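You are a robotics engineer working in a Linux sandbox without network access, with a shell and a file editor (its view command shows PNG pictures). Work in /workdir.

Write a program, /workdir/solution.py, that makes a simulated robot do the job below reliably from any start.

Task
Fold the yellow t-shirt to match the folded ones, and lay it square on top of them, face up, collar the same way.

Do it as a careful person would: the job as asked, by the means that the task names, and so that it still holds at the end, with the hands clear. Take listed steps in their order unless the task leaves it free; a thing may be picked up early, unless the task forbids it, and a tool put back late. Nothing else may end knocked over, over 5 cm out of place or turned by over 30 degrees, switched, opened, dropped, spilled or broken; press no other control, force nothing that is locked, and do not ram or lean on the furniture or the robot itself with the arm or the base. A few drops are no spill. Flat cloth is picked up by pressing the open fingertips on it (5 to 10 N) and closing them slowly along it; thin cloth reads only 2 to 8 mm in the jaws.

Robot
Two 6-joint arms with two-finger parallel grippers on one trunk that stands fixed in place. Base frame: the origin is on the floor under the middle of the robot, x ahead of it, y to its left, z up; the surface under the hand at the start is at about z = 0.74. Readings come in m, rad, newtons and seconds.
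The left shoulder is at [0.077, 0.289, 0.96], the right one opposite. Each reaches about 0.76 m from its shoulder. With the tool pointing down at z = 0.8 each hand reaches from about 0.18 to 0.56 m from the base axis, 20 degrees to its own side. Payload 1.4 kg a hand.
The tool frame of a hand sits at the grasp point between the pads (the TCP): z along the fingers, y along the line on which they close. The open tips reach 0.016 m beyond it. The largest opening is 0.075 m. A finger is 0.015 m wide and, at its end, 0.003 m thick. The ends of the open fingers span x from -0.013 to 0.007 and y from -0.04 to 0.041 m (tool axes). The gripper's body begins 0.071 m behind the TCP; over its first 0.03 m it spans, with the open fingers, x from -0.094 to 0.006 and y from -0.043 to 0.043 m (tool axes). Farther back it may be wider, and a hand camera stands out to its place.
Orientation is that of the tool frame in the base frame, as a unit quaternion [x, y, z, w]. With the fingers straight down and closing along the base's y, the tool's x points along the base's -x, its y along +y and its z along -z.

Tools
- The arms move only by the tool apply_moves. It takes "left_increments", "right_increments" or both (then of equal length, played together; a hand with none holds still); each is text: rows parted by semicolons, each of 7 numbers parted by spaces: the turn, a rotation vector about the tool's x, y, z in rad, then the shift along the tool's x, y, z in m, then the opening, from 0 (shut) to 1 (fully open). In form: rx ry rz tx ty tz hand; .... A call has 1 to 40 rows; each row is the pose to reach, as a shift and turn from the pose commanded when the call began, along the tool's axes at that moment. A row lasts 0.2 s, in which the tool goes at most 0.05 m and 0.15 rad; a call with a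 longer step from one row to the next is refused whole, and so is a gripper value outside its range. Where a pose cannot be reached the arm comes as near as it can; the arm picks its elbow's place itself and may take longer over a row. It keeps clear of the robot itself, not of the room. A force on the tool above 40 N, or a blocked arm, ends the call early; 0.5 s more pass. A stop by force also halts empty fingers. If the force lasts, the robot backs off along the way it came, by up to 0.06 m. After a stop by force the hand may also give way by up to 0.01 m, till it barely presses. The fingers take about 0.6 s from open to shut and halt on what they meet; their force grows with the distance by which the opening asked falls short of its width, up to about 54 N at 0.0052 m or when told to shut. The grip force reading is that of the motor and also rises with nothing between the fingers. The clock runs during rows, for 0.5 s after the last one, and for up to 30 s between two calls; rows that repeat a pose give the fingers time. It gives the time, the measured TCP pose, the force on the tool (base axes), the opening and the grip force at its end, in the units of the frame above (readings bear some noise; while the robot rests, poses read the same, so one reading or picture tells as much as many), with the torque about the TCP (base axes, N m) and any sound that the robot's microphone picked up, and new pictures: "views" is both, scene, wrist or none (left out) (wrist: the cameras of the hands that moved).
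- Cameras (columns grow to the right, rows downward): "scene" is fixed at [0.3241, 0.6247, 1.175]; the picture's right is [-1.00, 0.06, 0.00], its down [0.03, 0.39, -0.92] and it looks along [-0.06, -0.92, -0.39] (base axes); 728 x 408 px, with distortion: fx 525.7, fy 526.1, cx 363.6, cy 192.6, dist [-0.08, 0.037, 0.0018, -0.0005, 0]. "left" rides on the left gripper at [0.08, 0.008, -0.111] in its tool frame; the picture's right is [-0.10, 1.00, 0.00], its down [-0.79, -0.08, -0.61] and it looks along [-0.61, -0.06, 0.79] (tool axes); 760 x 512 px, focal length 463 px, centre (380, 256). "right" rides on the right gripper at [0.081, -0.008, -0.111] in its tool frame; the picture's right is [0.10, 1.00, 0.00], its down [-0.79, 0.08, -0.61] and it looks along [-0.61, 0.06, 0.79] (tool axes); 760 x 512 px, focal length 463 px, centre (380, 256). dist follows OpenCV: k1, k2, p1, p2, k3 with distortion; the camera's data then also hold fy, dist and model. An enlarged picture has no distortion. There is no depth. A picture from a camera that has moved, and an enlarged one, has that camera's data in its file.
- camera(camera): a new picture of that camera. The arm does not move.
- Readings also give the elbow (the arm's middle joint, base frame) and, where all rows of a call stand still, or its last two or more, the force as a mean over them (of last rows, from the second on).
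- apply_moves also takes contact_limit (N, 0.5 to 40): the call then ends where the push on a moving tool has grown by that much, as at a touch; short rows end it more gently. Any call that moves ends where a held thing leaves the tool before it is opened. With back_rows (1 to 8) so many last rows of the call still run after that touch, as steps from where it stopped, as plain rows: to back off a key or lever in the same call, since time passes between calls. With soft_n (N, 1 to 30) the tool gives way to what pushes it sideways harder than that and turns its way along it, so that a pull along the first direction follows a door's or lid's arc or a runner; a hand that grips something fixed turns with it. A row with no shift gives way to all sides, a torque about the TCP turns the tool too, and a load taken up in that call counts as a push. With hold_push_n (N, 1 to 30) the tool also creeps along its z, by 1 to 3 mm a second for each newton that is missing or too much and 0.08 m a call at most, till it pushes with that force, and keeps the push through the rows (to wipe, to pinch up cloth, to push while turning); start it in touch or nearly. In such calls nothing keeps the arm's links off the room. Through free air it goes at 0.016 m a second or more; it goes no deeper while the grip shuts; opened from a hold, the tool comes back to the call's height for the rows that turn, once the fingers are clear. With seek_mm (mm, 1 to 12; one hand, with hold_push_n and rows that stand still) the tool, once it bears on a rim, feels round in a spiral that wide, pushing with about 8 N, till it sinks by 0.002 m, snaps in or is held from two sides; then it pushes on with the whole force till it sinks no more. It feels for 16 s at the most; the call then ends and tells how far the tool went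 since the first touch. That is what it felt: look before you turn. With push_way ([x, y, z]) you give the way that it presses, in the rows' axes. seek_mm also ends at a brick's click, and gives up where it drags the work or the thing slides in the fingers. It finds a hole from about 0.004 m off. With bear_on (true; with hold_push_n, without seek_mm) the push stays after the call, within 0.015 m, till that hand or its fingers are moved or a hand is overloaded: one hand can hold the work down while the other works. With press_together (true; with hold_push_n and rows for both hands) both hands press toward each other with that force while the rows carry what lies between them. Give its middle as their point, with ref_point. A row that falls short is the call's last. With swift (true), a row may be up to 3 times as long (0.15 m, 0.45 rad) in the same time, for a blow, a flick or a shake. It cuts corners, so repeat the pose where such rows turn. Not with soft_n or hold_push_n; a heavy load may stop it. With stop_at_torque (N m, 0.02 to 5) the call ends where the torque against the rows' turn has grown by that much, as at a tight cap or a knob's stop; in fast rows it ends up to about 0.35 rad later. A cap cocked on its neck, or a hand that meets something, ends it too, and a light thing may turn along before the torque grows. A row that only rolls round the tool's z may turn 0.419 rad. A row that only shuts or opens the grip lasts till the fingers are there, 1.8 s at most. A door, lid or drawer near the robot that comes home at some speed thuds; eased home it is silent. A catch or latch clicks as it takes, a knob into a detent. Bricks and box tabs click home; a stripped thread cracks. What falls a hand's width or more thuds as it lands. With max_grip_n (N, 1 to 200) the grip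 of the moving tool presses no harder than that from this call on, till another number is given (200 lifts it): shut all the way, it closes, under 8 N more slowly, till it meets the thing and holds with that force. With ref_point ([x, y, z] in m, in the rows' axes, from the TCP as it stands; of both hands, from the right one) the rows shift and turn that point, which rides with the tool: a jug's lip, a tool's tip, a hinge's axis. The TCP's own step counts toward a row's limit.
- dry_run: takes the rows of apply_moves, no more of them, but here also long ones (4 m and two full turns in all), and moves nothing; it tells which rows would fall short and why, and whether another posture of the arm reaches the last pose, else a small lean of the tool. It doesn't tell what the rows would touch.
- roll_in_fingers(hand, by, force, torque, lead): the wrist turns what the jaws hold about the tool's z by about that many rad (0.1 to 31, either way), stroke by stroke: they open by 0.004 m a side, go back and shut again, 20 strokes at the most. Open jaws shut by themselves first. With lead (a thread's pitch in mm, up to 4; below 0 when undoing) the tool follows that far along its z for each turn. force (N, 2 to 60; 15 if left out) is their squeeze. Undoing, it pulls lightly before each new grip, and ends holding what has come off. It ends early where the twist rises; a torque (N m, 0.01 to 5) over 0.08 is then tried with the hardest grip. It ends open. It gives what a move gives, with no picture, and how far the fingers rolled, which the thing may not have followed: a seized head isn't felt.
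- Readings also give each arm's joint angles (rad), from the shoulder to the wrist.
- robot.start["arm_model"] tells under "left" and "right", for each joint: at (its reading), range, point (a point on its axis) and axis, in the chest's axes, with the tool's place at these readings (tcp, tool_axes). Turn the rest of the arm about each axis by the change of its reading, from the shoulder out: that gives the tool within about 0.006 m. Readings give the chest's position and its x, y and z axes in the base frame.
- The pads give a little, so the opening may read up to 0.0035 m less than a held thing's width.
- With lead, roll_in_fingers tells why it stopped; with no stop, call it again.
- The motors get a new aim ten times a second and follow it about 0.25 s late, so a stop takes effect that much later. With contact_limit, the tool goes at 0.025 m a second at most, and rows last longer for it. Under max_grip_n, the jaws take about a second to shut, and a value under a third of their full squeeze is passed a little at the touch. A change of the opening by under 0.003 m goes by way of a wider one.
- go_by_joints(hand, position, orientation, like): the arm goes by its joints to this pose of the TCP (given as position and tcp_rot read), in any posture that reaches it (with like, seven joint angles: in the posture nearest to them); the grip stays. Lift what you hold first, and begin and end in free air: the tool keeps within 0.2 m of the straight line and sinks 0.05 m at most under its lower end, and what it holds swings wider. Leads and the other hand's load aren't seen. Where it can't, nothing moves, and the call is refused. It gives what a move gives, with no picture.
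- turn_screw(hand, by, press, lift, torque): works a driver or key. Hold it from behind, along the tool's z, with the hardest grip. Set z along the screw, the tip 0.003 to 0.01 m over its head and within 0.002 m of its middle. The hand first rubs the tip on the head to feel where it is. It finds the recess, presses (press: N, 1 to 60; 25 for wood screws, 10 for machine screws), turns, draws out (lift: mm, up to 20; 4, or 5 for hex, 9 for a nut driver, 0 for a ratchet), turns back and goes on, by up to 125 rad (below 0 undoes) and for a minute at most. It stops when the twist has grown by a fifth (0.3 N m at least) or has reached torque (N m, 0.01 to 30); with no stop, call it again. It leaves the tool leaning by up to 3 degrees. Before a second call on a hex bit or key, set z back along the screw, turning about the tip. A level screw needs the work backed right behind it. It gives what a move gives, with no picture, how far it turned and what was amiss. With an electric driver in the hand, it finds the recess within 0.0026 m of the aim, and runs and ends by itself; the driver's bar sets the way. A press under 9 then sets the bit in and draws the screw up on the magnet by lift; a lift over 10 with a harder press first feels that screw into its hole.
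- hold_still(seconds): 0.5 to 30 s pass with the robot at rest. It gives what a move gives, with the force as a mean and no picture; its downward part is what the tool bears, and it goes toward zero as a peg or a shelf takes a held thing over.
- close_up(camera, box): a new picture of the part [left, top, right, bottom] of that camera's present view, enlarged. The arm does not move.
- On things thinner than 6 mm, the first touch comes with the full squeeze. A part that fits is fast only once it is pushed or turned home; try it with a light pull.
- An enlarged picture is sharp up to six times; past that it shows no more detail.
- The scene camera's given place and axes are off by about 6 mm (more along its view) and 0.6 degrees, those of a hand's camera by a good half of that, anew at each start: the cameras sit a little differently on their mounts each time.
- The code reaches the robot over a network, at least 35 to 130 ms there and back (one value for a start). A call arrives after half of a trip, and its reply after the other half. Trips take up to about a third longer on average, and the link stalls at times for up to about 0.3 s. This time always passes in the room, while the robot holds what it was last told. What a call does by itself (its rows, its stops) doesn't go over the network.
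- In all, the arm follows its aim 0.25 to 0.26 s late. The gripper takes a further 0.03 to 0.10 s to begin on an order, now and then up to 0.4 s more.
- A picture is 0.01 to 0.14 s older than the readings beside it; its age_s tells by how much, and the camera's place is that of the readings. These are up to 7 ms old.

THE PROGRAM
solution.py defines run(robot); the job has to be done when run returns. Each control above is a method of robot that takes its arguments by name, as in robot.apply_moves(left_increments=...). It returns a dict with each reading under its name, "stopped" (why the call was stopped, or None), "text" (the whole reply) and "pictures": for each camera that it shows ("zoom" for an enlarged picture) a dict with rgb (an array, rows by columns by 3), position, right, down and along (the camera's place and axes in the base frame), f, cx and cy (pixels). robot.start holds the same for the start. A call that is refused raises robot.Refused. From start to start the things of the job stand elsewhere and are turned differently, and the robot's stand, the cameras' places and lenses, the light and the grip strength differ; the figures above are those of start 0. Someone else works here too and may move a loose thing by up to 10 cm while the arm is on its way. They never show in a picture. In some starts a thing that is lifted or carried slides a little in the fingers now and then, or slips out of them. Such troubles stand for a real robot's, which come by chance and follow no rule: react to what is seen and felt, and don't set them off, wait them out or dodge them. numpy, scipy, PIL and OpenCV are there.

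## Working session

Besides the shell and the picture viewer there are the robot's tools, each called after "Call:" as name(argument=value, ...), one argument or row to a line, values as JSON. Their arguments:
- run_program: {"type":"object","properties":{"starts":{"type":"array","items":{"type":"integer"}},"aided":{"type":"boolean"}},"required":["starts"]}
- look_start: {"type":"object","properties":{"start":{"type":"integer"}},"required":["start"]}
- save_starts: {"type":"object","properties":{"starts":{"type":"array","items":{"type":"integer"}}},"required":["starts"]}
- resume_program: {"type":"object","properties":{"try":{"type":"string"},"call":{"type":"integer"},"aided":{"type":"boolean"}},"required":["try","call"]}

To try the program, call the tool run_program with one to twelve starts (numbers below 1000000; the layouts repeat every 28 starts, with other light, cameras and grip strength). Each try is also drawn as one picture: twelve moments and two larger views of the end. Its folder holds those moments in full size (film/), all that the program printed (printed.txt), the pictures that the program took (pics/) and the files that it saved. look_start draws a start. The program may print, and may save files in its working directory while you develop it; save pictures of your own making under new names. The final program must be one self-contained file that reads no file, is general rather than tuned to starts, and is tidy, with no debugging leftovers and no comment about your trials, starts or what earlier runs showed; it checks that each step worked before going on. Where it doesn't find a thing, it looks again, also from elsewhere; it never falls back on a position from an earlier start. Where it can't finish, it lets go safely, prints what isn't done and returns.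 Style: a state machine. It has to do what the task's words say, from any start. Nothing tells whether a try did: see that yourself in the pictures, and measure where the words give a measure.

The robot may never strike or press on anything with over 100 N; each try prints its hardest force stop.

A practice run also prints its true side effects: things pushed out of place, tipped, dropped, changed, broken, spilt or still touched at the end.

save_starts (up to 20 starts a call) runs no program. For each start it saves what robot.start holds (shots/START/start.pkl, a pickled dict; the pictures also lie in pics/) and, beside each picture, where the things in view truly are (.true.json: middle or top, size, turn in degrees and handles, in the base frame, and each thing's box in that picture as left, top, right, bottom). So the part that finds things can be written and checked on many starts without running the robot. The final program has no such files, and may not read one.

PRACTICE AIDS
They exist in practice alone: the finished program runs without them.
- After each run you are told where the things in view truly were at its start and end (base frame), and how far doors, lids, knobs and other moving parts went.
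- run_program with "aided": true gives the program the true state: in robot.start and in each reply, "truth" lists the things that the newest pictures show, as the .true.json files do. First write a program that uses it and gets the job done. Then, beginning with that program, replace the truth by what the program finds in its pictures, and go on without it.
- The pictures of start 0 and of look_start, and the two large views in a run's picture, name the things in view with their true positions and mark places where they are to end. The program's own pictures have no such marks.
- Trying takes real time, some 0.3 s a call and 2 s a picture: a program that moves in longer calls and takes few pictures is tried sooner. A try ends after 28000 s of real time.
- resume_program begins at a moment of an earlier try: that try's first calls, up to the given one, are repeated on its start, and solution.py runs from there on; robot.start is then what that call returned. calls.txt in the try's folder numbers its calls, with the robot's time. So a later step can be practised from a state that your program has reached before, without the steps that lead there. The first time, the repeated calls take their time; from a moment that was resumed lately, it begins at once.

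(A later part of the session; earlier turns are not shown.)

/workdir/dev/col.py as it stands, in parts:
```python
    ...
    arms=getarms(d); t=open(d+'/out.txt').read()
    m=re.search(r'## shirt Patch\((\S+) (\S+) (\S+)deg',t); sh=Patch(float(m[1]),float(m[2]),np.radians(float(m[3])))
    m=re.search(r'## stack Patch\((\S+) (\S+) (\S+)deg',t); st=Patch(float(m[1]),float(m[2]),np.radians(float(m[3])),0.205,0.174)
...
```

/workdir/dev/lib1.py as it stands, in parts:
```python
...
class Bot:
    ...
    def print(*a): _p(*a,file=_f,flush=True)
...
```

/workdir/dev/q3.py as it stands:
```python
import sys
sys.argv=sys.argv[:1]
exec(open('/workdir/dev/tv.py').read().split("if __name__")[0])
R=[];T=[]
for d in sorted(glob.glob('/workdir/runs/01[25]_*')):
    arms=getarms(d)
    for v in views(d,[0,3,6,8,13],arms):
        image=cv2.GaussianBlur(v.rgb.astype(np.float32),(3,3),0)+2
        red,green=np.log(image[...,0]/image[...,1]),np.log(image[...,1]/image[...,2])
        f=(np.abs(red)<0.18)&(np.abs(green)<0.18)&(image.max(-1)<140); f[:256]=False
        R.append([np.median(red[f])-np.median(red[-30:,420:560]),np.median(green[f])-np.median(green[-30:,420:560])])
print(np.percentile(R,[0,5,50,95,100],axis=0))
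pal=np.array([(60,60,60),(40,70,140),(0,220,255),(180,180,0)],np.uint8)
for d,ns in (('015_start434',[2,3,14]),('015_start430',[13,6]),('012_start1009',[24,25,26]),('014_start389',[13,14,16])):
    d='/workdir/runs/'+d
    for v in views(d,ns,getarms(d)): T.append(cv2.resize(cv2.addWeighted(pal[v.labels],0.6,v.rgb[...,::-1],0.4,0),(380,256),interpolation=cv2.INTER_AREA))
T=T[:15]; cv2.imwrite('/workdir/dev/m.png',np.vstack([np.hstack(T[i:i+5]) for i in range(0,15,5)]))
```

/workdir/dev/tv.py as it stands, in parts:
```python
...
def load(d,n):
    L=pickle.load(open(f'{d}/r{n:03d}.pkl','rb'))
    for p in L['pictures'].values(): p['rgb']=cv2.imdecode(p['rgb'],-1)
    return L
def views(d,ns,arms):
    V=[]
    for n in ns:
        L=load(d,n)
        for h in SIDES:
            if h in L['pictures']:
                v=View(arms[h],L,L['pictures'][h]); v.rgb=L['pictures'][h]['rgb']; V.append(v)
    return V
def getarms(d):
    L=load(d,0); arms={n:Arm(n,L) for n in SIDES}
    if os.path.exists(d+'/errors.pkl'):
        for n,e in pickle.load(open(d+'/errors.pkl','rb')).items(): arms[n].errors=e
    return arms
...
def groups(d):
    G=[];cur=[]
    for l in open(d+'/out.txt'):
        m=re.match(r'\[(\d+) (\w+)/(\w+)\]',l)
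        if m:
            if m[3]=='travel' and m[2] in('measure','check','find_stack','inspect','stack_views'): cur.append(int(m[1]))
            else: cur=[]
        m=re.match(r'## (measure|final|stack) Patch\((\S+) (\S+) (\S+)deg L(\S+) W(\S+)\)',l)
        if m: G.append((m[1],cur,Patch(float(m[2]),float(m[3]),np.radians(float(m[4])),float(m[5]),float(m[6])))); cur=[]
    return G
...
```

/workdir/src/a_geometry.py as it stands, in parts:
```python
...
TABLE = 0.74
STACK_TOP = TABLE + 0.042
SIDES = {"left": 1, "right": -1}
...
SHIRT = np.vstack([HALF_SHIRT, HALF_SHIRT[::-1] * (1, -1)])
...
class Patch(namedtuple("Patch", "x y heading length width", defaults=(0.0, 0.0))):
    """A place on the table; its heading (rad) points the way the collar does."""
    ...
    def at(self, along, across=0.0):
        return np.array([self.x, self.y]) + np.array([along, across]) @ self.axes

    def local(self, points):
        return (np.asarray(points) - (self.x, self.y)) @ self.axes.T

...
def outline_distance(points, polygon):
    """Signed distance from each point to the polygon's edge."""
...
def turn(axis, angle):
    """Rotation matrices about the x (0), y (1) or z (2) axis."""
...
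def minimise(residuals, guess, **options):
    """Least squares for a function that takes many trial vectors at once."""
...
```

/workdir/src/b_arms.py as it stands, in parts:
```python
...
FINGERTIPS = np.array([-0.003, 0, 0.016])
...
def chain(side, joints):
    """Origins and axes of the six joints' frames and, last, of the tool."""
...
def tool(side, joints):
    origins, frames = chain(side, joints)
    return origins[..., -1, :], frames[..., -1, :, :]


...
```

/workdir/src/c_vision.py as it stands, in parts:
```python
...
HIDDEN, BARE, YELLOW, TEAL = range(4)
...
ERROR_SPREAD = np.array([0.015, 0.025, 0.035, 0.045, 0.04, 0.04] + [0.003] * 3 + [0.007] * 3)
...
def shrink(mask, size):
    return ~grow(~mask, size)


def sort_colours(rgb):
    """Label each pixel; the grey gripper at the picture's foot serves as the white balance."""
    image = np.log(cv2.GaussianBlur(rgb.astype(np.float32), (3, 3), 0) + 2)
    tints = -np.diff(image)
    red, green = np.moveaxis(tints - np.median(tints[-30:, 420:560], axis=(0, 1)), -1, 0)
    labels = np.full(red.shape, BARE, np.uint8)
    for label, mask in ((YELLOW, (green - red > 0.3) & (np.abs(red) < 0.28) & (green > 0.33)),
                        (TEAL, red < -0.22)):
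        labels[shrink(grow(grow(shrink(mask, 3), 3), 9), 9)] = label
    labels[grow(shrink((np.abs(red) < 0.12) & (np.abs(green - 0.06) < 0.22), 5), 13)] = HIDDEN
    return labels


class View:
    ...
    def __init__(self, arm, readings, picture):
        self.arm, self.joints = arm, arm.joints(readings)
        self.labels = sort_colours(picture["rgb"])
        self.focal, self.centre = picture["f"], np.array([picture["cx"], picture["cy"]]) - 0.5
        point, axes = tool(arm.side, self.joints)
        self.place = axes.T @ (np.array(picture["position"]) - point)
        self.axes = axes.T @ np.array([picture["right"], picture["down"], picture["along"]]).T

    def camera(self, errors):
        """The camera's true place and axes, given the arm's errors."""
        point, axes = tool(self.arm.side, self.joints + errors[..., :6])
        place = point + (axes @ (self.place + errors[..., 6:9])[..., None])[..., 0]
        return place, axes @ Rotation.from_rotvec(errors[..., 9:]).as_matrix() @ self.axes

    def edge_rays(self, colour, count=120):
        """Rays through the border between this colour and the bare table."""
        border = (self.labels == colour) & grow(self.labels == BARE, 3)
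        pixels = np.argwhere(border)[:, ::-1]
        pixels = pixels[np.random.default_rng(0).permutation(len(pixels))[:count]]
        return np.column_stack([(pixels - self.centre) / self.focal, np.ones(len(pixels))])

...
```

View /workdir/dev/m.png

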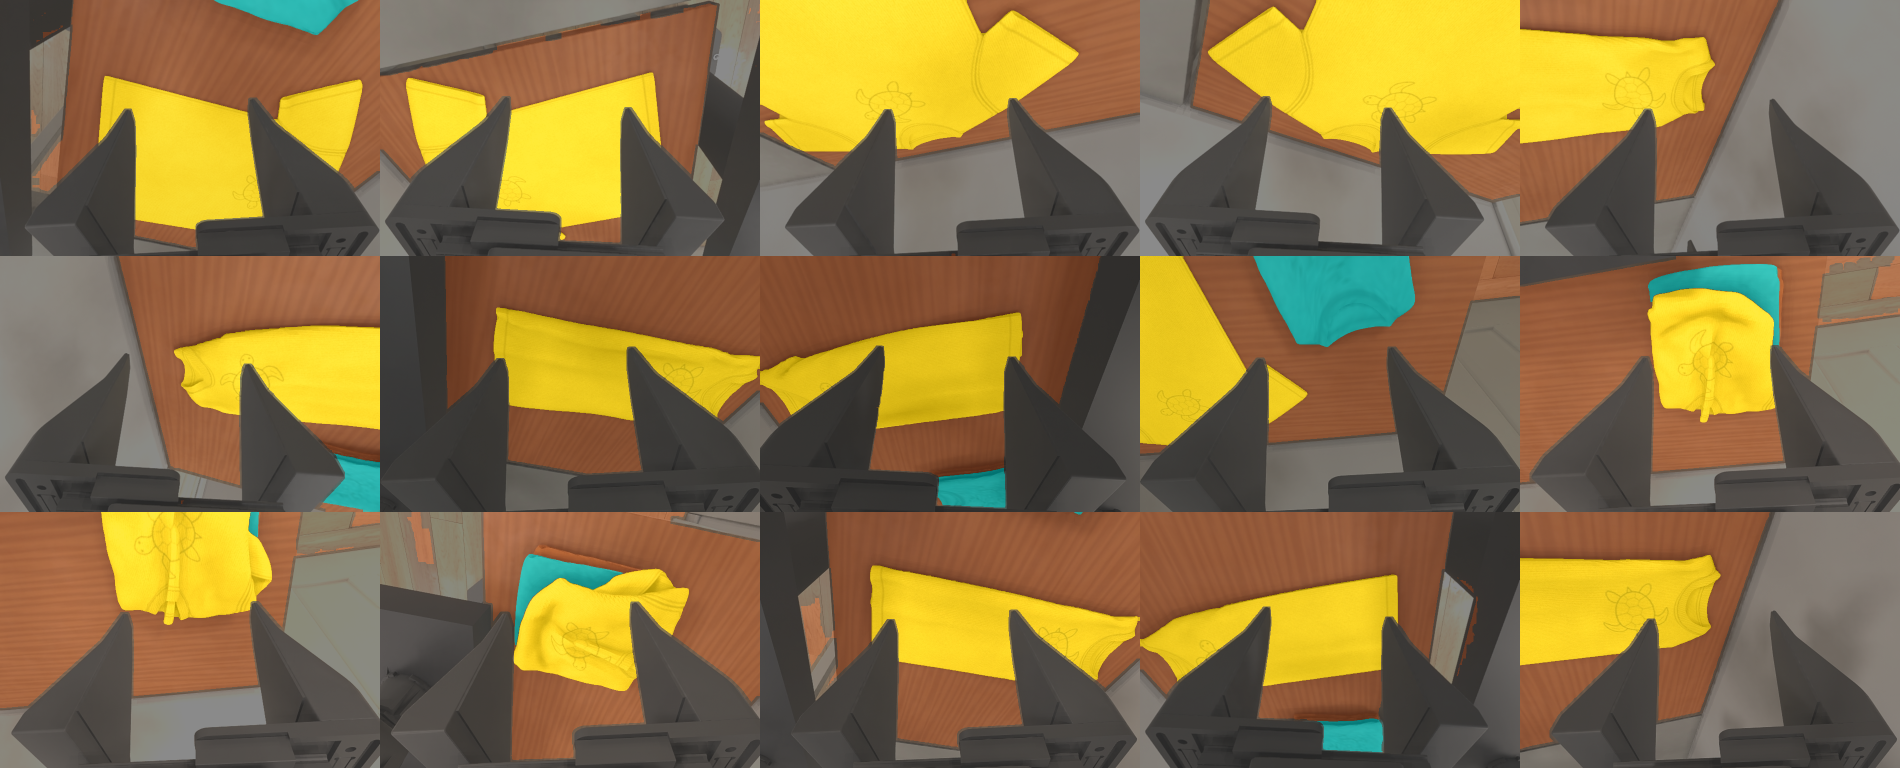

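```bash
cd /workdir; python3 - <<'EOF'
s=open('src/c_vision.py').read()
s=s.replace('def sort_colours(rgb):','def sort_colours(rgb, side):').replace('''    tints = -np.diff(image)
    red, green = np.moveaxis(tints - np.median(tints[-30:, 420:560], axis=(0, 1)), -1, 0)''','''    tints = -np.diff(image)
    grey = np.median(tints[-30:, ::side][:, 420:560], axis=(0, 1))
    red, green = np.moveaxis(tints - grey, -1, 0)''').replace('sort_colours(picture["rgb"])','sort_colours(picture["rgb"], arm.side)')
open('src/c_vision.py','w').write(s)
EOF
sed -i 's/red\[-30:,420:560\]/red[-30:,::v.arm.side][:,420:560]/; s/green\[-30:,420:560\]/green[-30:,::v.arm.side][:,420:560]/' dev/q3.py; python3 dev/q3.py
cat > dev/q4.py <<'EOF'
"""per-view camera pose in the shirt's frame (PnP on outline) for run 016"""
import sys
sys.argv=sys.argv[:1]
exec(open('/workdir/dev/tv.py').read().split("if __name__")[0])
OUT={}
for d in sorted(glob.glob('/workdir/runs/016_*')):
    arms=getarms(d); t=open(d+'/out.txt').read()
    m=re.search(r'## shirt Patch\((\S+) (\S+) (\S+)deg',t); sh=Patch(float(m[1]),float(m[2]),np.radians(float(m[3])))
    N=len(glob.glob(d+'/r*.pkl')); V=[]
    for n in range(N):
        for v in views(d,[n],arms):
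            r=v.edge_rays(YELLOW); L=load(d,n)
            if len(r)>40: V.append(dict(n=n,name=v.arm.name,joints=v.joints,place=v.place,axes=v.axes,rays=r,focal=v.focal))
    OUT[int(d.split('start')[1])]=dict(shirt=tuple(sh),errors={n:a.errors for n,a in arms.items()},views=V); print(d,len(V))
pickle.dump(OUT,open('/workdir/dev/cal16.pkl','wb'))
EOF
python3 dev/q4.py
```

```text
[[-0.06918558 -0.20581889]
 [-0.02191273 -0.04712503]
 [ 0.00300548  0.00317271]
 [ 0.01245689  0.01686815]
 [ 0.02870208  0.06347604]]
/workdir/runs/016_start518 41
/workdir/runs/016_start519 41
/workdir/runs/016_start520 41
/workdir/runs/016_start521 41
/workdir/runs/016_start522 41
/workdir/runs/016_start523 41
/workdir/runs/016_start524 41
/workdir/runs/016_start525 41
/workdir/runs/016_start526 41
/workdir/runs/016_start527 41
/workdir/runs/016_start528 41
/workdir/runs/016_start530 41
```

```bash
cd /workdir; cat > dev/q5.py <<'EOF'
import sys
sys.argv=sys.argv[:1]
exec(open('/workdir/dev/tv.py').read().split("if __name__")[0])
np.set_printoptions(precision=3,suppress=True,linewidth=200)
R=[]
for d in sorted(glob.glob('/workdir/runs/01[25]_*')):
    arms=getarms(d); E={'left':[],'right':[]}
    for n in [0,1,2,3,4,5,6,7,8,13,14]:
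      L=load(d,n)
      for h in SIDES:
        if h not in L['pictures']: continue
        rgb=L['pictures'][h]['rgb']; image=np.log(cv2.GaussianBlur(rgb.astype(np.float32),(3,3),0)+2); t=-np.diff(image)
        a=np.median(t[-30:,::SIDES[h]][:,420:560],axis=(0,1))
        f=(np.abs(t)<0.18).all(-1)&(rgb.max(-1)<140); f[:256]=False; b=np.median(t[f],0)
        u=t[-100:].reshape(-1,2); u=u[(np.abs(u-0.045)<0.2).all(-1)&(rgb[-100:].reshape(-1,3).max(-1)<140)]; c=np.median(u,0)
        E[h].append([a,b,c])
    for h in E: e=np.array(E[h]); R.append(e-np.median(e[:,1],0))
R=np.concatenate(R); print(np.percentile(R,[0,1,5,50,95,99,100],axis=0).reshape(7,-1))
EOF
python3 dev/q5.py
```

```text
[[-0.027 -0.043 -0.016 -0.035 -0.021 -0.04 ]
 [-0.02  -0.038 -0.013 -0.029 -0.015 -0.032]
 [-0.016 -0.03  -0.01  -0.022 -0.012 -0.026]
 [-0.004 -0.005  0.     0.    -0.004 -0.006]
 [ 0.026  0.047  0.019  0.03   0.016  0.028]
 [ 0.049  0.125  0.027  0.065  0.034  0.079]
 [ 0.081  0.232  0.036  0.084  0.041  0.091]]
```

```bash
cd /workdir; python3 - <<'EOF'
s=open('src/c_vision.py').read()
s=s.replace('def sort_colours(rgb, side):','def sort_colours(rgb):').replace('sort_colours(picture["rgb"], arm.side)','sort_colours(picture["rgb"])')
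a=s.index('    image = np.log(cv2'); b=s.index('    labels = np.full')
s=s[:a]+'''    tints = -np.diff(np.log(cv2.GaussianBlur(rgb.astype(np.float32), (3, 3), 0) + 2))
    gripper = (np.abs(tints - 0.045) < 0.2).all(-1) & (rgb.max(-1) < 140)
    gripper[:-100] = False
    if gripper.any():
        tints -= np.median(tints[gripper], axis=0)
    red, green = np.moveaxis(tints, -1, 0)
'''+s[b:]
open('src/c_vision.py','w').write(s)
EOF
python3 dev/q4.py >/dev/null
cat > dev/q6.py <<'EOF'
import sys,pickle
exec(''.join(open('/workdir/src/'+f).read() for f in ('a_geometry.py','b_arms.py','c_vision.py')))
np.set_printoptions(precision=1,suppress=True,linewidth=220)
C=pickle.load(open('/workdir/dev/cal16.pkl','rb'))
MASS=[(1,(0,0,0.13),1.0),(2,(0.13,0,0.04),0.8),(3,(0,0,-0.04),0.4),(5,(0,0,0.0),0.3),(6,(-0.035,0,-0.09),0.7)]
def torque(side,q):
    def H(q):
        o,f=chain(side,q); return sum(m*9.81*(o[...,k,:]+f[...,k,:,:]@np.array(p))[...,2] for k,p,m in MASS)
    h=H(np.vstack([q,q+1e-5*np.eye(6)])); return -(h[1:]-h[0])/1e-5
Q0=np.array([0.5,0.35,1.5,1.2,1.57,0])
def basis(model,side,q):
    """list of (6-vector per unit parameter scaled by the prior)"""
    B=[np.diag(ERROR_SPREAD[:6])]
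    t=torque(side,q)
    if 'g' in model: B.append(np.diag((q-Q0)*0.03))
    if 's' in model: B.append(np.diag(t/np.array([1,5,3,0.6,0.6,0.2])*0.02))
    if 'b' in model: B.append(np.diag(np.tanh(t/0.03)*0.01))
    if 'h' in model: B+= [np.diag(np.sin(q-Q0)*0.03),np.diag((np.cos(q-Q0)-1)*0.03)]
    if 'H' in model: B+= [np.diag(np.sin(2*(q-Q0))*0.015),np.diag((np.cos(2*(q-Q0))-1)*0.015)]
    return np.vstack(B)
def fit(c,model,use):
    V=c['views']
    for v in V: v['B']=basis(model,SIDES[v['name']],v['joints'])
    nb=len(V[0]['B']); n=nb+6
    def miss(T,VV):
        R=[]
        for v in VV:
            e=T[:,3:3+n] if v['name']=='left' else T[:,3+n:]
            point,axes=tool(SIDES[v['name']],v['joints']+e[:,:nb]@v['B'])
            place=point+(axes@(v['place']+e[:,nb:nb+3]*0.003)[...,None])[...,0]; axes=axes@Rotation.from_rotvec(e[:,nb+3:]*0.007).as_matrix()@v['axes']
            ways=v['rays'][:50]@axes.transpose(0,2,1); depth=(TABLE+0.003-place[:,2:])/np.minimum(ways[...,2],-0.1)
            p=(place[:,None,:2]+ways[...,:2]*depth[...,None]-T[:,None,:2])@turn(2,T[:,2])[:,:2,:2]
            R.append(outline_distance(p,SHIRT)/depth*v['focal'])
        return R
    U=[v for v in V if use(v)]
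    def res(T,s):
        m=np.concatenate(miss(T,U),1)/s; return np.concatenate([0.45*np.sign(m)*np.sqrt(np.log1p(m**2)),T[:,3:]],1)
    x=np.r_[c['shirt'][:3],np.zeros(2*n)]
    for s in (30,10,4): x=minimise(lambda T:res(T,s),x,x_scale=np.r_[[0.01]*3,np.ones(2*n)],ftol=1e-3,max_nfev=12).x
    return x,np.array([np.percentile(np.abs(m),70) for m in miss(x[None],V)]),nb
if __name__=='__main__':
    for s in map(int,sys.argv[2:]):
        c=C[s]; L=np.array([v['name']=='left' for v in c['views']])
        for model in sys.argv[1].split(','):
            x,r,nb=fit(c,model,lambda v:True); n=nb+6
            print(s,model,'L %.1f max %.1f  R %.1f max %.1f'%(r[L].mean(),r[L].max(),r[~L].mean(),r[~L].max()),'shirt',x[:3]*[1000,1000,57.3],'L',x[3+6:3+nb],'R',x[3+n+6:3+n+nb],flush=True)
EOF
export OMP_NUM_THREADS=1; (python3 dev/q6.py o,g,s,b,h 518 519 > /tmp/a.txt &  python3 dev/q6.py o,g,s,b,h 520 521 > /tmp/b.txt; wait); cat /tmp/a.txt /tmp/b.txt
```

```text
518 o L 2.7 max 6.9  R 2.9 max 6.5 shirt [ 237.6 -151.5    3.1] L [] R []
518 g L 2.4 max 6.5  R 2.4 max 5.8 shirt [ 236.4 -149.2    3.4] L [ 0.  -0.  -0.4 -0.4 -0.2  0.1] R [-0.6 -0.5 -0.6 -0.7 -0.5  0. ]
518 s L 2.4 max 6.0  R 2.2 max 4.4 shirt [ 235.1 -151.     3. ] L [ 0.   0.4 -0.9  0.3  0.4 -0.2] R [ 0.   0.3 -0.3  0.7  0.7 -0.1]
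518 b L 2.5 max 4.9  R 2.6 max 5.8 shirt [ 238.8 -150.4    3.1] L [-0.   0.2 -0.1  0.1  0.2 -0.3] R [-0.   0.3 -0.2  0.4  0.1 -0.3]
518 h L 2.2 max 5.0  R 2.3 max 4.2 shirt [ 236.3 -148.8    3.3] L [-0.   0.3 -0.3 -0.4 -0.2  0.1 -0.3  0.7 -0.2  0.6 -0.1  0.1] R [-0.4 -0.4 -0.5 -0.8 -0.5  0.3 -0.7 -0.3  0.   0.6 -0.1 -0.3]
519 o L 2.2 max 8.0  R 2.8 max 6.7 shirt [176.   18.3   4.6] L [] R []
519 g L 1.9 max 6.1  R 2.3 max 5.3 shirt [175.5  18.    4.7] L [-0.3 -0.4 -0.5 -0.5 -0.1  0. ] R [-0.3 -0.2 -0.4 -0.5 -0.1  0.1]
519 s L 1.9 max 6.6  R 2.2 max 6.1 shirt [174.5  18.5   4.7] L [ 0.   0.2  0.4  0.3  0.3 -0.2] R [-0.   0.3 -0.4  0.6  0.2 -0.3]
519 b L 2.0 max 5.2  R 2.3 max 4.0 shirt [176.4  18.8   4.8] L [ 0.  -0.   0.1  0.3  0.1 -0.3] R [-0.   0.1  0.1  0.4  0.  -0.3]
519 h L 1.8 max 5.1  R 2.0 max 4.0 shirt [175.6  18.4   4.7] L [-0.4 -0.4 -0.3 -0.6 -0.1  0.   0.2 -0.1  0.7  0.7 -0.1  0. ] R [-0.4 -0.3 -0.4 -0.7 -0.1  0.1  0.2 -0.3  0.   0.9 -0.1 -0.2]
520 o L 2.2 max 4.1  R 2.3 max 4.5 shirt [219.6  21.5   3.3] L [] R []
520 g L 2.0 max 3.7  R 1.9 max 3.4 shirt [220.2  22.2   3.4] L [-0.2 -0.3 -0.4 -0.6 -0.4 -0. ] R [-0.5 -0.3 -0.3 -0.2  0.2 -0.1]
520 s L 2.0 max 3.1  R 2.0 max 4.1 shirt [218.7  22.    3.3] L [ 0.   0.3 -0.1  0.4  0.6  0. ] R [-0.   0.1 -0.2  0.4 -0.2  0.1]
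520 b L 2.0 max 2.9  R 1.9 max 3.3 shirt [219.7  21.9   3.2] L [ 0.   0.1 -0.1  0.3  0.1  0.1] R [ 0.   0.2 -0.   0.3 -0.1  0.3]
520 h L 1.9 max 3.4  R 1.9 max 3.6 shirt [220.4  22.2   3.4] L [-0.3 -0.3 -0.3 -0.6 -0.3  0.1 -0.  -0.2  0.5  0.4 -0.3 -0.2] R [-0.6 -0.4 -0.3 -0.3  0.2 -0.  -0.1 -0.   0.1  0.7 -0.1 -0.3]
521 o L 2.8 max 8.6  R 2.4 max 6.8 shirt [195.4  13.6   1.2] L [] R []
521 g L 2.5 max 6.5  R 2.1 max 5.7 shirt [195.6  12.6   1.1] L [-0.4 -0.2 -0.3 -0.4 -0.1 -0. ] R [-0.3 -0.  -0.2 -0.4 -0.2 -0. ]
521 s L 2.4 max 7.4  R 2.1 max 5.9 shirt [194.4  13.2   1.2] L [ 0.   0.3 -0.3  0.4  0.4 -0.4] R [-0.   0.3 -0.2  0.3  0.3 -0.2]
521 b L 2.6 max 5.7  R 2.2 max 4.8 shirt [196.2  13.5   1.3] L [ 0.   0.1  0.1  0.2  0.1 -0.6] R [ 0.   0.1  0.   0.2 -0.  -0.2]
521 h L 2.4 max 5.1  R 2.1 max 5.3 shirt [196.   12.9   1.1] L [-0.3 -0.2 -0.3 -0.6 -0.1 -0.  -0.4  0.1  0.1  0.8 -0.4  0. ] R [-0.4 -0.1 -0.2 -0.4 -0.2  0.   0.  -0.   0.2  0.3 -0.1 -0.2]
```

```bash
cd /workdir; cat > dev/q7.py <<'EOF'
import sys
a=sys.argv; sys.argv=a[:1]; __name__='x'
exec(open('/workdir/dev/q6.py').read())
model=a[1]; sets=eval(a[2])
for s in map(int,a[3:]):
    c=C[s]; N=np.array([v['n'] for v in c['views']]); L=np.array([v['name']=='left' for v in c['views']])
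    for S in sets:
        x,r,nb=fit(c,model,lambda v:v['n'] in S); n=nb+6
        print(s,S,'sh',x[:3]*[1000,1000,57.3]); print('    L',r[L].round(0).astype(int),np.degrees(x[3:9]*ERROR_SPREAD[:6])); print('    R',r[~L].round(0).astype(int),np.degrees(x[3+n:9+n]*ERROR_SPREAD[:6]),flush=True)
EOF
export OMP_NUM_THREADS=1; (python3 dev/q7.py o "[range(5),range(30)]" 518 519 522 > /tmp/a.txt &  python3 dev/q7.py o "[range(5),range(30)]" 523 528 530 > /tmp/b.txt; wait); cat /tmp/a.txt /tmp/b.txt; python3 -c "
import pickle,numpy as np
for v in pickle.load(open('/workdir/dev/cal16.pkl','rb'))[518]['views']: print(v['n'],v['name'][0],np.degrees(v['joints']).round(0),end=' | ' if v['name']=='left' else '\n')"
```

```text
518 range(0, 5) sh [ 237.5 -148.5    3.2]
    L [1 2 2 1 1 5 4 6 3 3 4 3 5 3 9 6 2 5 2 6 3 2] [ 1.4  0.5 -0.6 -1.7 -1.5 -0.1]
    R [ 1  1  2  6  2  4 11 12  4  8  8  5  2  4  6  3  3  2  3] [-0.1  0.4 -0.2  3.5  3.9 -0.3]
518 range(0, 30) sh [ 237.6 -151.5    3.1]
    L [1 3 2 2 3 4 3 4 2 3 1 2 2 2 7 6 2 3 2 3 1 2] [ 1.8  1.  -1.1 -1.9 -1.5  0. ]
    R [2 2 1 3 4 2 7 4 2 2 4 5 2 3 3 1 3 5 3] [-0.6  1.6 -1.5  4.3  3.9 -0.6]
519 range(0, 5) sh [174.6  16.6   4.7]
    L [ 1  1  1  2  1  1  4  6  3  3  3  4  1  3 10  3  3  3  2  4  2  2] [-0.1  0.7 -0.  -0.1  0.2  2.1]
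    R [1 2 2 2 4 5 7 7 4 2 2 8 4 2 1 2 5 5 3] [-0.1  0.3  0.2  0.1 -0.9 -1.4]
519 range(0, 30) sh [176.   18.3   4.6]
    L [1 1 1 2 3 2 2 2 3 2 3 2 2 2 8 2 3 1 1 2 1 2] [-0.   0.2  0.7 -0.7  0.4  2.1]
    R [2 2 3 2 3 3 3 4 2 3 2 7 2 2 1 2 2 4 3] [-0.2  0.6  0.2 -0.4 -0.8 -1.4]
522 range(0, 5) sh [236.  -29.8   0.2]
    L [2 2 2 1 1 9 7 6 3 4 5 5 3 5 6 4 2 2 3 3 2 7] [-0.2  1.4 -0.6  2.   0.8 -1.1]
    R [1 2 2 2 2 2 4 4 4 1 2 9 5 3 3 1 3 3 3] [ 1.2  0.4 -0.3 -0.7  1.6 -1.9]
522 range(0, 30) sh [234.3 -25.1   0.9]
    L [2 2 2 2 1 4 2 3 2 3 3 5 3 3 8 3 1 1 2 3 3 3] [-0.9  1.4 -1.1  3.1  0.8 -1.2]
    R [1 3 2 1 2 2 3 3 3 2 2 6 3 3 1 2 2 3 4] [ 2.1  0.4  0.  -1.4  1.5 -1.9]
523 range(0, 5) sh [240.5 -74.4   6.6]
    L [1 1 2 2 1 2 4 3 1 1 5 8 3 5 8 5 3 1 4 4 2 4] [ 0.2  0.8 -0.2  1.8 -0.7 -0.6]
    R [1 2 2 2 2 4 7 9 5 5 6 6 3 3 3 1 4 2 3] [ 0.3 -0.1  0.3  2.1  1.5 -0.4]
523 range(0, 30) sh [242.1 -69.2   7.2]
    L [1 1 3 2 2 2 2 2 2 2 3 5 4 2 6 2 2 1 1 3 1 3] [-0.2  0.9 -0.4  2.2 -0.4 -0.6]
    R [2 3 2 2 4 1 3 4 2 4 3 5 1 3 2 1 3 4 4] [ 0.9  0.9 -0.7  2.2  1.2 -0.5]
528 range(0, 5) sh [246.5 -82.4   0.6]
    L [ 1  1  2  2  2 13 12 10  5  7  9  6  6  7  8  3  2  7  2  3  2  6] [-0.4  0.6  0.3  2.6 -1.3 -4.5]
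    R [1 2 1 2 1 3 4 5 3 2 4 6 2 4 4 2 2 3 3] [-0.3  0.1  0.8  1.  -1.1 -1.4]
528 range(0, 30) sh [244.7 -79.4   1.4]
    L [ 2  2  2  3  2  5  4  4  2  2  4  4  5  1 10  3  2  3  2  4  4  2] [-1.1  1.4 -1.3  4.5 -1.5 -4.5]
    R [1 3 1 2 2 2 4 4 3 3 2 6 2 3 3 2 3 4 3] [ 0.5  0.7 -0.   1.4 -1.  -1.4]
530 range(0, 5) sh [179.  -21.6   4.1]
    L [ 2  2  1  5  2 16 11 12  5  4 10  4  7  7  9  3  3  6  2  2  3  9] [-1.5  0.9 -0.3  3.  -1.2  3.5]
    R [ 1  1  2  4  2  5  4 10 11 15  2  8  6  3  8  2  7  2  5] [ 0.8 -0.1 -0.3 -3.4  0.1 -2.2]
530 range(0, 30) sh [179.1 -14.7   5.7]
    L [ 1  1  1  3  2  2  1  2  2  2  3  2  3  3 11  3  3  1  1  5  3  3] [-3.7  0.9  0.1  3.7 -1.5  2.8]
    R [2 1 1 2 3 3 2 2 3 4 2 4 3 2 1 2 3 3 2] [ 2.9  0.4  0.2 -5.1  0.3 -1.8]
0 l [45. 18. 91. 71. 91. 44.] | 0 r [24.  3. 96. 81. 89. 23.]
1 l [52. 23. 83. 72. 90. 56.] | 1 r [ 12.   0. 110.  70.  89.  10.]
2 l [ 37.  23.  89.  71.  91. -26.] | 2 r [ -6.  11. 103.  64.  89. -77.]
3 l [34. 38. 75. 50. 96. 17.] | 3 r [  2.  25.  94.  41.  79. -21.]
4 l [40. 32. 76. 74. 92. 69.] | 4 r [ 1. 14. 99. 64. 87. 22.]
5 l [ 19.  -1. 104.  79.  92.  21.] | 6 l [12. 16. 84. 78. 92. 14.] | 7 l [  5.   2. 102.  78.  92. -73.] | 8 l [ 31.  50.  34.  78.  99. -43.] | 8 r [  3.  39.  55.  69.  91. -74.]
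9 l [ 33.  58.  33.  67. 101. -42.] | 9 r [  4.  40.  68.  51.  83. -74.]
10 l [ 34.  60.  35.  64. 102.  24.] | 10 r [  5.  38.  81.  37.  81. -10.]
11 l [24. 59. 45. 59. 93.  1.] | 11 r [ -5.  44.  71.  38.  74. -33.]
12 l [ 30.  65.  37.  51. 106.  31.] | 12 r [ 5. 47. 72. 30. 85.  0.]
13 l [ 34.  50.  35.  77. 100.  38.] | 13 r [ 5. 33. 63. 67. 86.  1.]
14 l [ 36.  49.  42.  81.  80. -41.] | 14 r [  9.  36.  67.  81.  83. -79.]
15 l [ 34.  47.  62.  76.  90. -47.] | 15 r [ -2.  34.  86.  61.  86. -90.]
16 l [ 43.  14.  98.  73.  90. -10.] | 16 r [-13.  -1. 113.  65.  86. -75.]
17 l [44. 35. 90. 67. 82. 46.] | 17 r [ -1.  17. 118.  56.  87.  -5.]
18 l [33. 30. 60. 81. 73. 42.] | 18 r [-3. 13. 78. 81. 74. -5.]
19 l [ 23.  11.  95.  69.  79. -57.] | 19 r [ -23.   21.   81.   79.   73. -111.]
20 l [39. 36. 59. 81. 94. 77.] | 20 r [ 8. 26. 75. 81. 99. 38.]
21 l [52. 24. 67. 81. 96. 30.] | 21 r [  6.  -9. 103.  71.  83. -25.]
```

```bash
cd /workdir; cat > dev/q8.py <<'EOF'
import sys
a=sys.argv; sys.argv=a[:1]; __name__='x'
exec(open('/workdir/dev/q6.py').read())
sets=[range(5),[0,1,2,3,4,8],[0,1,2,4,8,12],[0,1,2,3,4,8,12],[0,2,4,9,12,17],[0,2,4,8,12,15,17]]
R=[]
for s in map(int,a[1:]):
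    c=C[s]; V=c['views']
    def tips(x,nb):
        n=nb+6; out=[]
        for name,k in (('left',12),('left',15),('right',17)):
            v=[v for v in V if v['n']==k and v['name']==name][0]; e=x[3:3+n] if name=='left' else x[3+n:]
            p,ax=tool(SIDES[name],v['joints']+e[:nb]@v['B']); p=p+ax@FINGERTIPS; out+= [*Patch(*x[:3]).local(p[:2]),p[2]]
        return np.array(out)
    x,r,nb=fit(c,'sb',lambda v:True); ref=tips(x,nb); row=[]
    for S in sets:
        x,r,nb=fit(c,'o',lambda v:v['n'] in S); row.append((tips(x,nb)-ref)*1000)
    R.append(row)
pickle.dump(R,open('/tmp/q8_%s.pkl'%a[1],'wb'))
EOF
export OMP_NUM_THREADS=1; (python3 dev/q8.py 518 519 520 521 522 523 &  python3 dev/q8.py 524 525 526 527 528 530; wait); python3 -c "
import pickle,numpy as np
np.set_printoptions(precision=1,suppress=True,linewidth=200)
R=np.array(pickle.load(open('/tmp/q8_518.pkl','rb'))+pickle.load(open('/tmp/q8_524.pkl','rb')))
print(R.mean(0));print(R.std(0));print(np.abs(R).max(0))"
```

```text
[[ 0.7  0.4 -1.9 -0.6  0.8 -2.2  0.2  1.2 -0.4]
 [ 0.4  1.2 -2.1 -0.9  1.3 -2.2 -0.   1.3 -0.2]
 [ 0.3  0.1 -1.9 -0.7  0.6 -2.   0.4  1.6  0. ]
 [ 0.4  0.8 -2.4 -0.7  1.1 -2.5 -0.   1.4 -0.4]
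 [ 0.2  1.  -2.9 -1.   0.8 -3.2  0.5  0.3 -1.3]
 [-0.5  0.  -2.8 -1.4  0.  -3.2 -0.   1.1 -1.2]]
[[2.7 1.5 1.3 2.8 1.  1.9 2.5 1.3 1.5]
 [2.4 0.8 1.4 2.4 0.8 1.6 2.3 1.2 1.3]
 [2.3 0.9 1.  2.4 0.8 1.3 2.5 1.2 1. ]
 [2.2 0.8 1.  2.2 0.7 1.3 2.  1.1 1. ]
 [1.6 1.1 1.5 1.5 0.9 1.8 0.9 1.3 0.8]
 [1.5 0.8 1.4 1.4 0.6 1.4 0.6 0.9 0.5]]
[[4.6 2.7 3.7 5.5 3.1 5.  6.5 3.2 2.5]
 [4.7 2.4 4.7 5.3 2.9 5.  5.7 2.9 2.4]
 [4.2 1.8 3.6 4.6 2.4 4.3 6.5 3.4 2.1]
 [4.3 2.  4.6 4.8 2.6 4.5 4.5 3.  2.6]
 [3.7 3.1 6.1 3.6 2.2 5.7 2.3 2.5 3.1]
 [3.3 1.5 5.2 3.7 1.1 5.3 1.1 2.9 1.9]]
```

```bash
cd /workdir; cat > dev/q9.py <<'EOF'
import sys
sys.argv=sys.argv[:1]
exec(open('/workdir/dev/tv.py').read().split("if __name__")[0])
def lines(v):
    s=np.log(cv2.GaussianBlur(v.rgb[...,0].astype(np.float32)+v.rgb[...,1],(0,0),0.8)+4)
    return np.minimum(cv2.morphologyEx(s,cv2.MORPH_BLACKHAT,np.ones((7,7),np.uint8)),0.12)*shrink(v.labels==YELLOW,7)
def sample(v,image,pts,z):
    place,axes=v.camera(v.arm.errors); seen=(pts-place[:2])@axes[:2]+(z-place[2])*axes[2]
    px=np.clip(seen[...,:2]/np.maximum(seen[...,2:],1e-3)*v.focal+v.centre,-5,5000).astype(np.float32)
    return cv2.remap(image,px[...,0],px[...,1],cv2.INTER_NEAREST,borderValue=0)
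def top(v,patch,z,half):
    g=np.arange(-half,half,0.001); pts=np.stack(np.meshgrid(g,g,indexing='ij'),-1)@patch.axes+patch.at(0)
    im=sample(v,v.lines,pts,z); return cv2.GaussianBlur(im,(0,0),SG)-cv2.GaussianBlur(im,(0,0),7),(sample(v,v.labels,pts,z)==YELLOW).mean()
SG=1.8
BAD={1009,1015,1018,1022,1023,501,430,449,455,458,462}; T=[]
for d in sorted(glob.glob('/workdir/runs/01[245]_*')):
    G=groups(d)
    if not [g for g in G if g[0]=='final']: continue
    arms=getarms(d); t=open(d+'/out.txt').read(); s=int(d.split('start')[1])
    m=re.search(r'## shirt Patch\((\S+) (\S+) (\S+)deg',t); sh=Patch(float(m[1]),float(m[2]),np.radians(float(m[3])))
    S=[g for g in G if g[0]=='stack'][-1][2]; F=[g for g in G if g[0]=='final'][0]
    V=views(d,range(5),arms); W=views(d,F[1],arms)
    for v in V+W: v.lines=lines(v)
    chest=Patch(*sh.at(0.305),sh.heading)
    c=[(top(v,chest,TABLE+0.004,0.055),np.linalg.norm(v.camera(v.arm.errors)[0][:2]-chest.at(0))) for v in V]
    (tpl,share),dist=max(c,key=lambda c:c[0][1]-0.3*c[1])
    best=[]
    for v in W:
        b=max((cv2.matchTemplate(top(v,S._replace(heading=S.heading+a),STACK_TOP+0.028,0.11)[0],tpl,cv2.TM_CCOEFF_NORMED).max(),np.degrees(a)) for a in np.radians(np.arange(-15,16,5)))
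        best.append(b)
    print(s,'BAD' if s in BAD else '   ','%.2f %.2f'%(share,dist),' '.join('%.2f@%3.0f'%b for b in best),' max %.2f'%max(best)[0])
    if len(T)<8: T.append(np.vstack([cv2.resize(tpl,(220,220)),top(W[1],S,STACK_TOP+0.028,0.11)[0][:220,:220]]))
cv2.imwrite('/workdir/dev/m.png',np.clip(np.hstack(T)*3000+80,0,255))
EOF
python3 dev/q9.py
```

```text
1008     0.98 0.31 0.72@ -5 0.73@ -5 0.81@ -5  max 0.81
1009 BAD 0.97 0.30 0.30@  0 0.24@ -5 0.28@ -5  max 0.30
1011     0.99 0.30 0.60@  5 0.54@  5 0.71@  0  max 0.71
1012     1.00 0.33 0.67@  0 0.51@  0 0.68@ -5  max 0.68
1015 BAD 0.99 0.30 0.19@ 15 0.25@-10 0.26@-15  max 0.26
1018 BAD 0.98 0.30 0.30@-15 0.42@-15 0.34@-15  max 0.42
1022 BAD 0.95 0.30 0.26@ -5 0.22@-10 0.29@ 15  max 0.29
1023 BAD 1.00 0.31 0.39@ 10 0.29@  5 0.37@ 15  max 0.39
1024     1.00 0.31 0.48@ -5 0.48@ -5 0.57@  0  max 0.57
1025     1.00 0.31 0.51@ -5 0.66@ -5 0.47@ -5  max 0.66
1028     0.97 0.32 0.64@  5 0.62@  5 0.66@  5  max 0.66
1032     0.98 0.30 0.35@-15 0.19@ 15 0.41@ -5  max 0.41
361     1.00 0.30 0.74@  0 0.67@  0 0.74@ -5  max 0.74
389     1.00 0.30 0.48@ -5 0.40@  0 0.64@-10  max 0.64
417     0.98 0.30 0.67@  0 0.70@  0 0.80@  0  max 0.80
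445     1.00 0.36 0.70@-10 0.61@-10 0.55@-10  max 0.70
501 BAD 1.00 0.30 0.21@ -5 0.23@ -5 0.24@ -5  max 0.24
529     1.00 0.30 0.76@  0 0.61@  0 0.70@  0  max 0.76
557     0.99 0.30 0.56@  0 0.56@  0 0.51@  0  max 0.56
585     0.99 0.30 0.58@ -5 0.71@ -5 0.66@ -5  max 0.71
613     1.00 0.36 0.50@ -5 0.44@  0 0.71@  0  max 0.71
641     1.00 0.31 0.62@  0 0.62@  0 0.71@ -5  max 0.71
669     1.00 0.30 0.62@  0 0.62@  0 0.63@  0  max 0.63
421     1.00 0.31 0.49@  5 0.51@  0 0.64@ -5  max 0.64
427     1.00 0.30 0.58@  0 0.74@  0 0.69@ -5  max 0.74
430 BAD 0.96 0.31 0.23@ -5 0.17@  0 0.23@ -5  max 0.23
434     0.99 0.30 0.49@ 15 0.60@ 10 0.50@ 10  max 0.60
449 BAD 1.00 0.31 0.21@-10 0.32@-15 0.26@-10  max 0.32
455 BAD 0.99 0.30 0.48@ -5 0.56@ -5 0.50@ -5  max 0.56
458 BAD 0.99 0.31 0.23@-10 0.38@-10 0.40@-15  max 0.40
462 BAD 0.98 0.30 0.22@ 15 0.22@ 15 0.24@  0  max 0.24
477     1.00 0.31 0.62@ -5 0.65@ -5 0.59@ -5  max 0.65
483     0.99 0.30 0.50@ -5 0.59@ -5 0.61@-10  max 0.61
486     0.97 0.30 0.41@ 10 0.63@  5 0.48@  0  max 0.63
490     1.00 0.30 0.62@  5 0.70@  5 0.58@  5  max 0.70[ WARN:0@62.002] global loadsave.cpp:1063 imwrite_ Unsupported depth image for selected encoder is fallbacked to CV_8U.
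```

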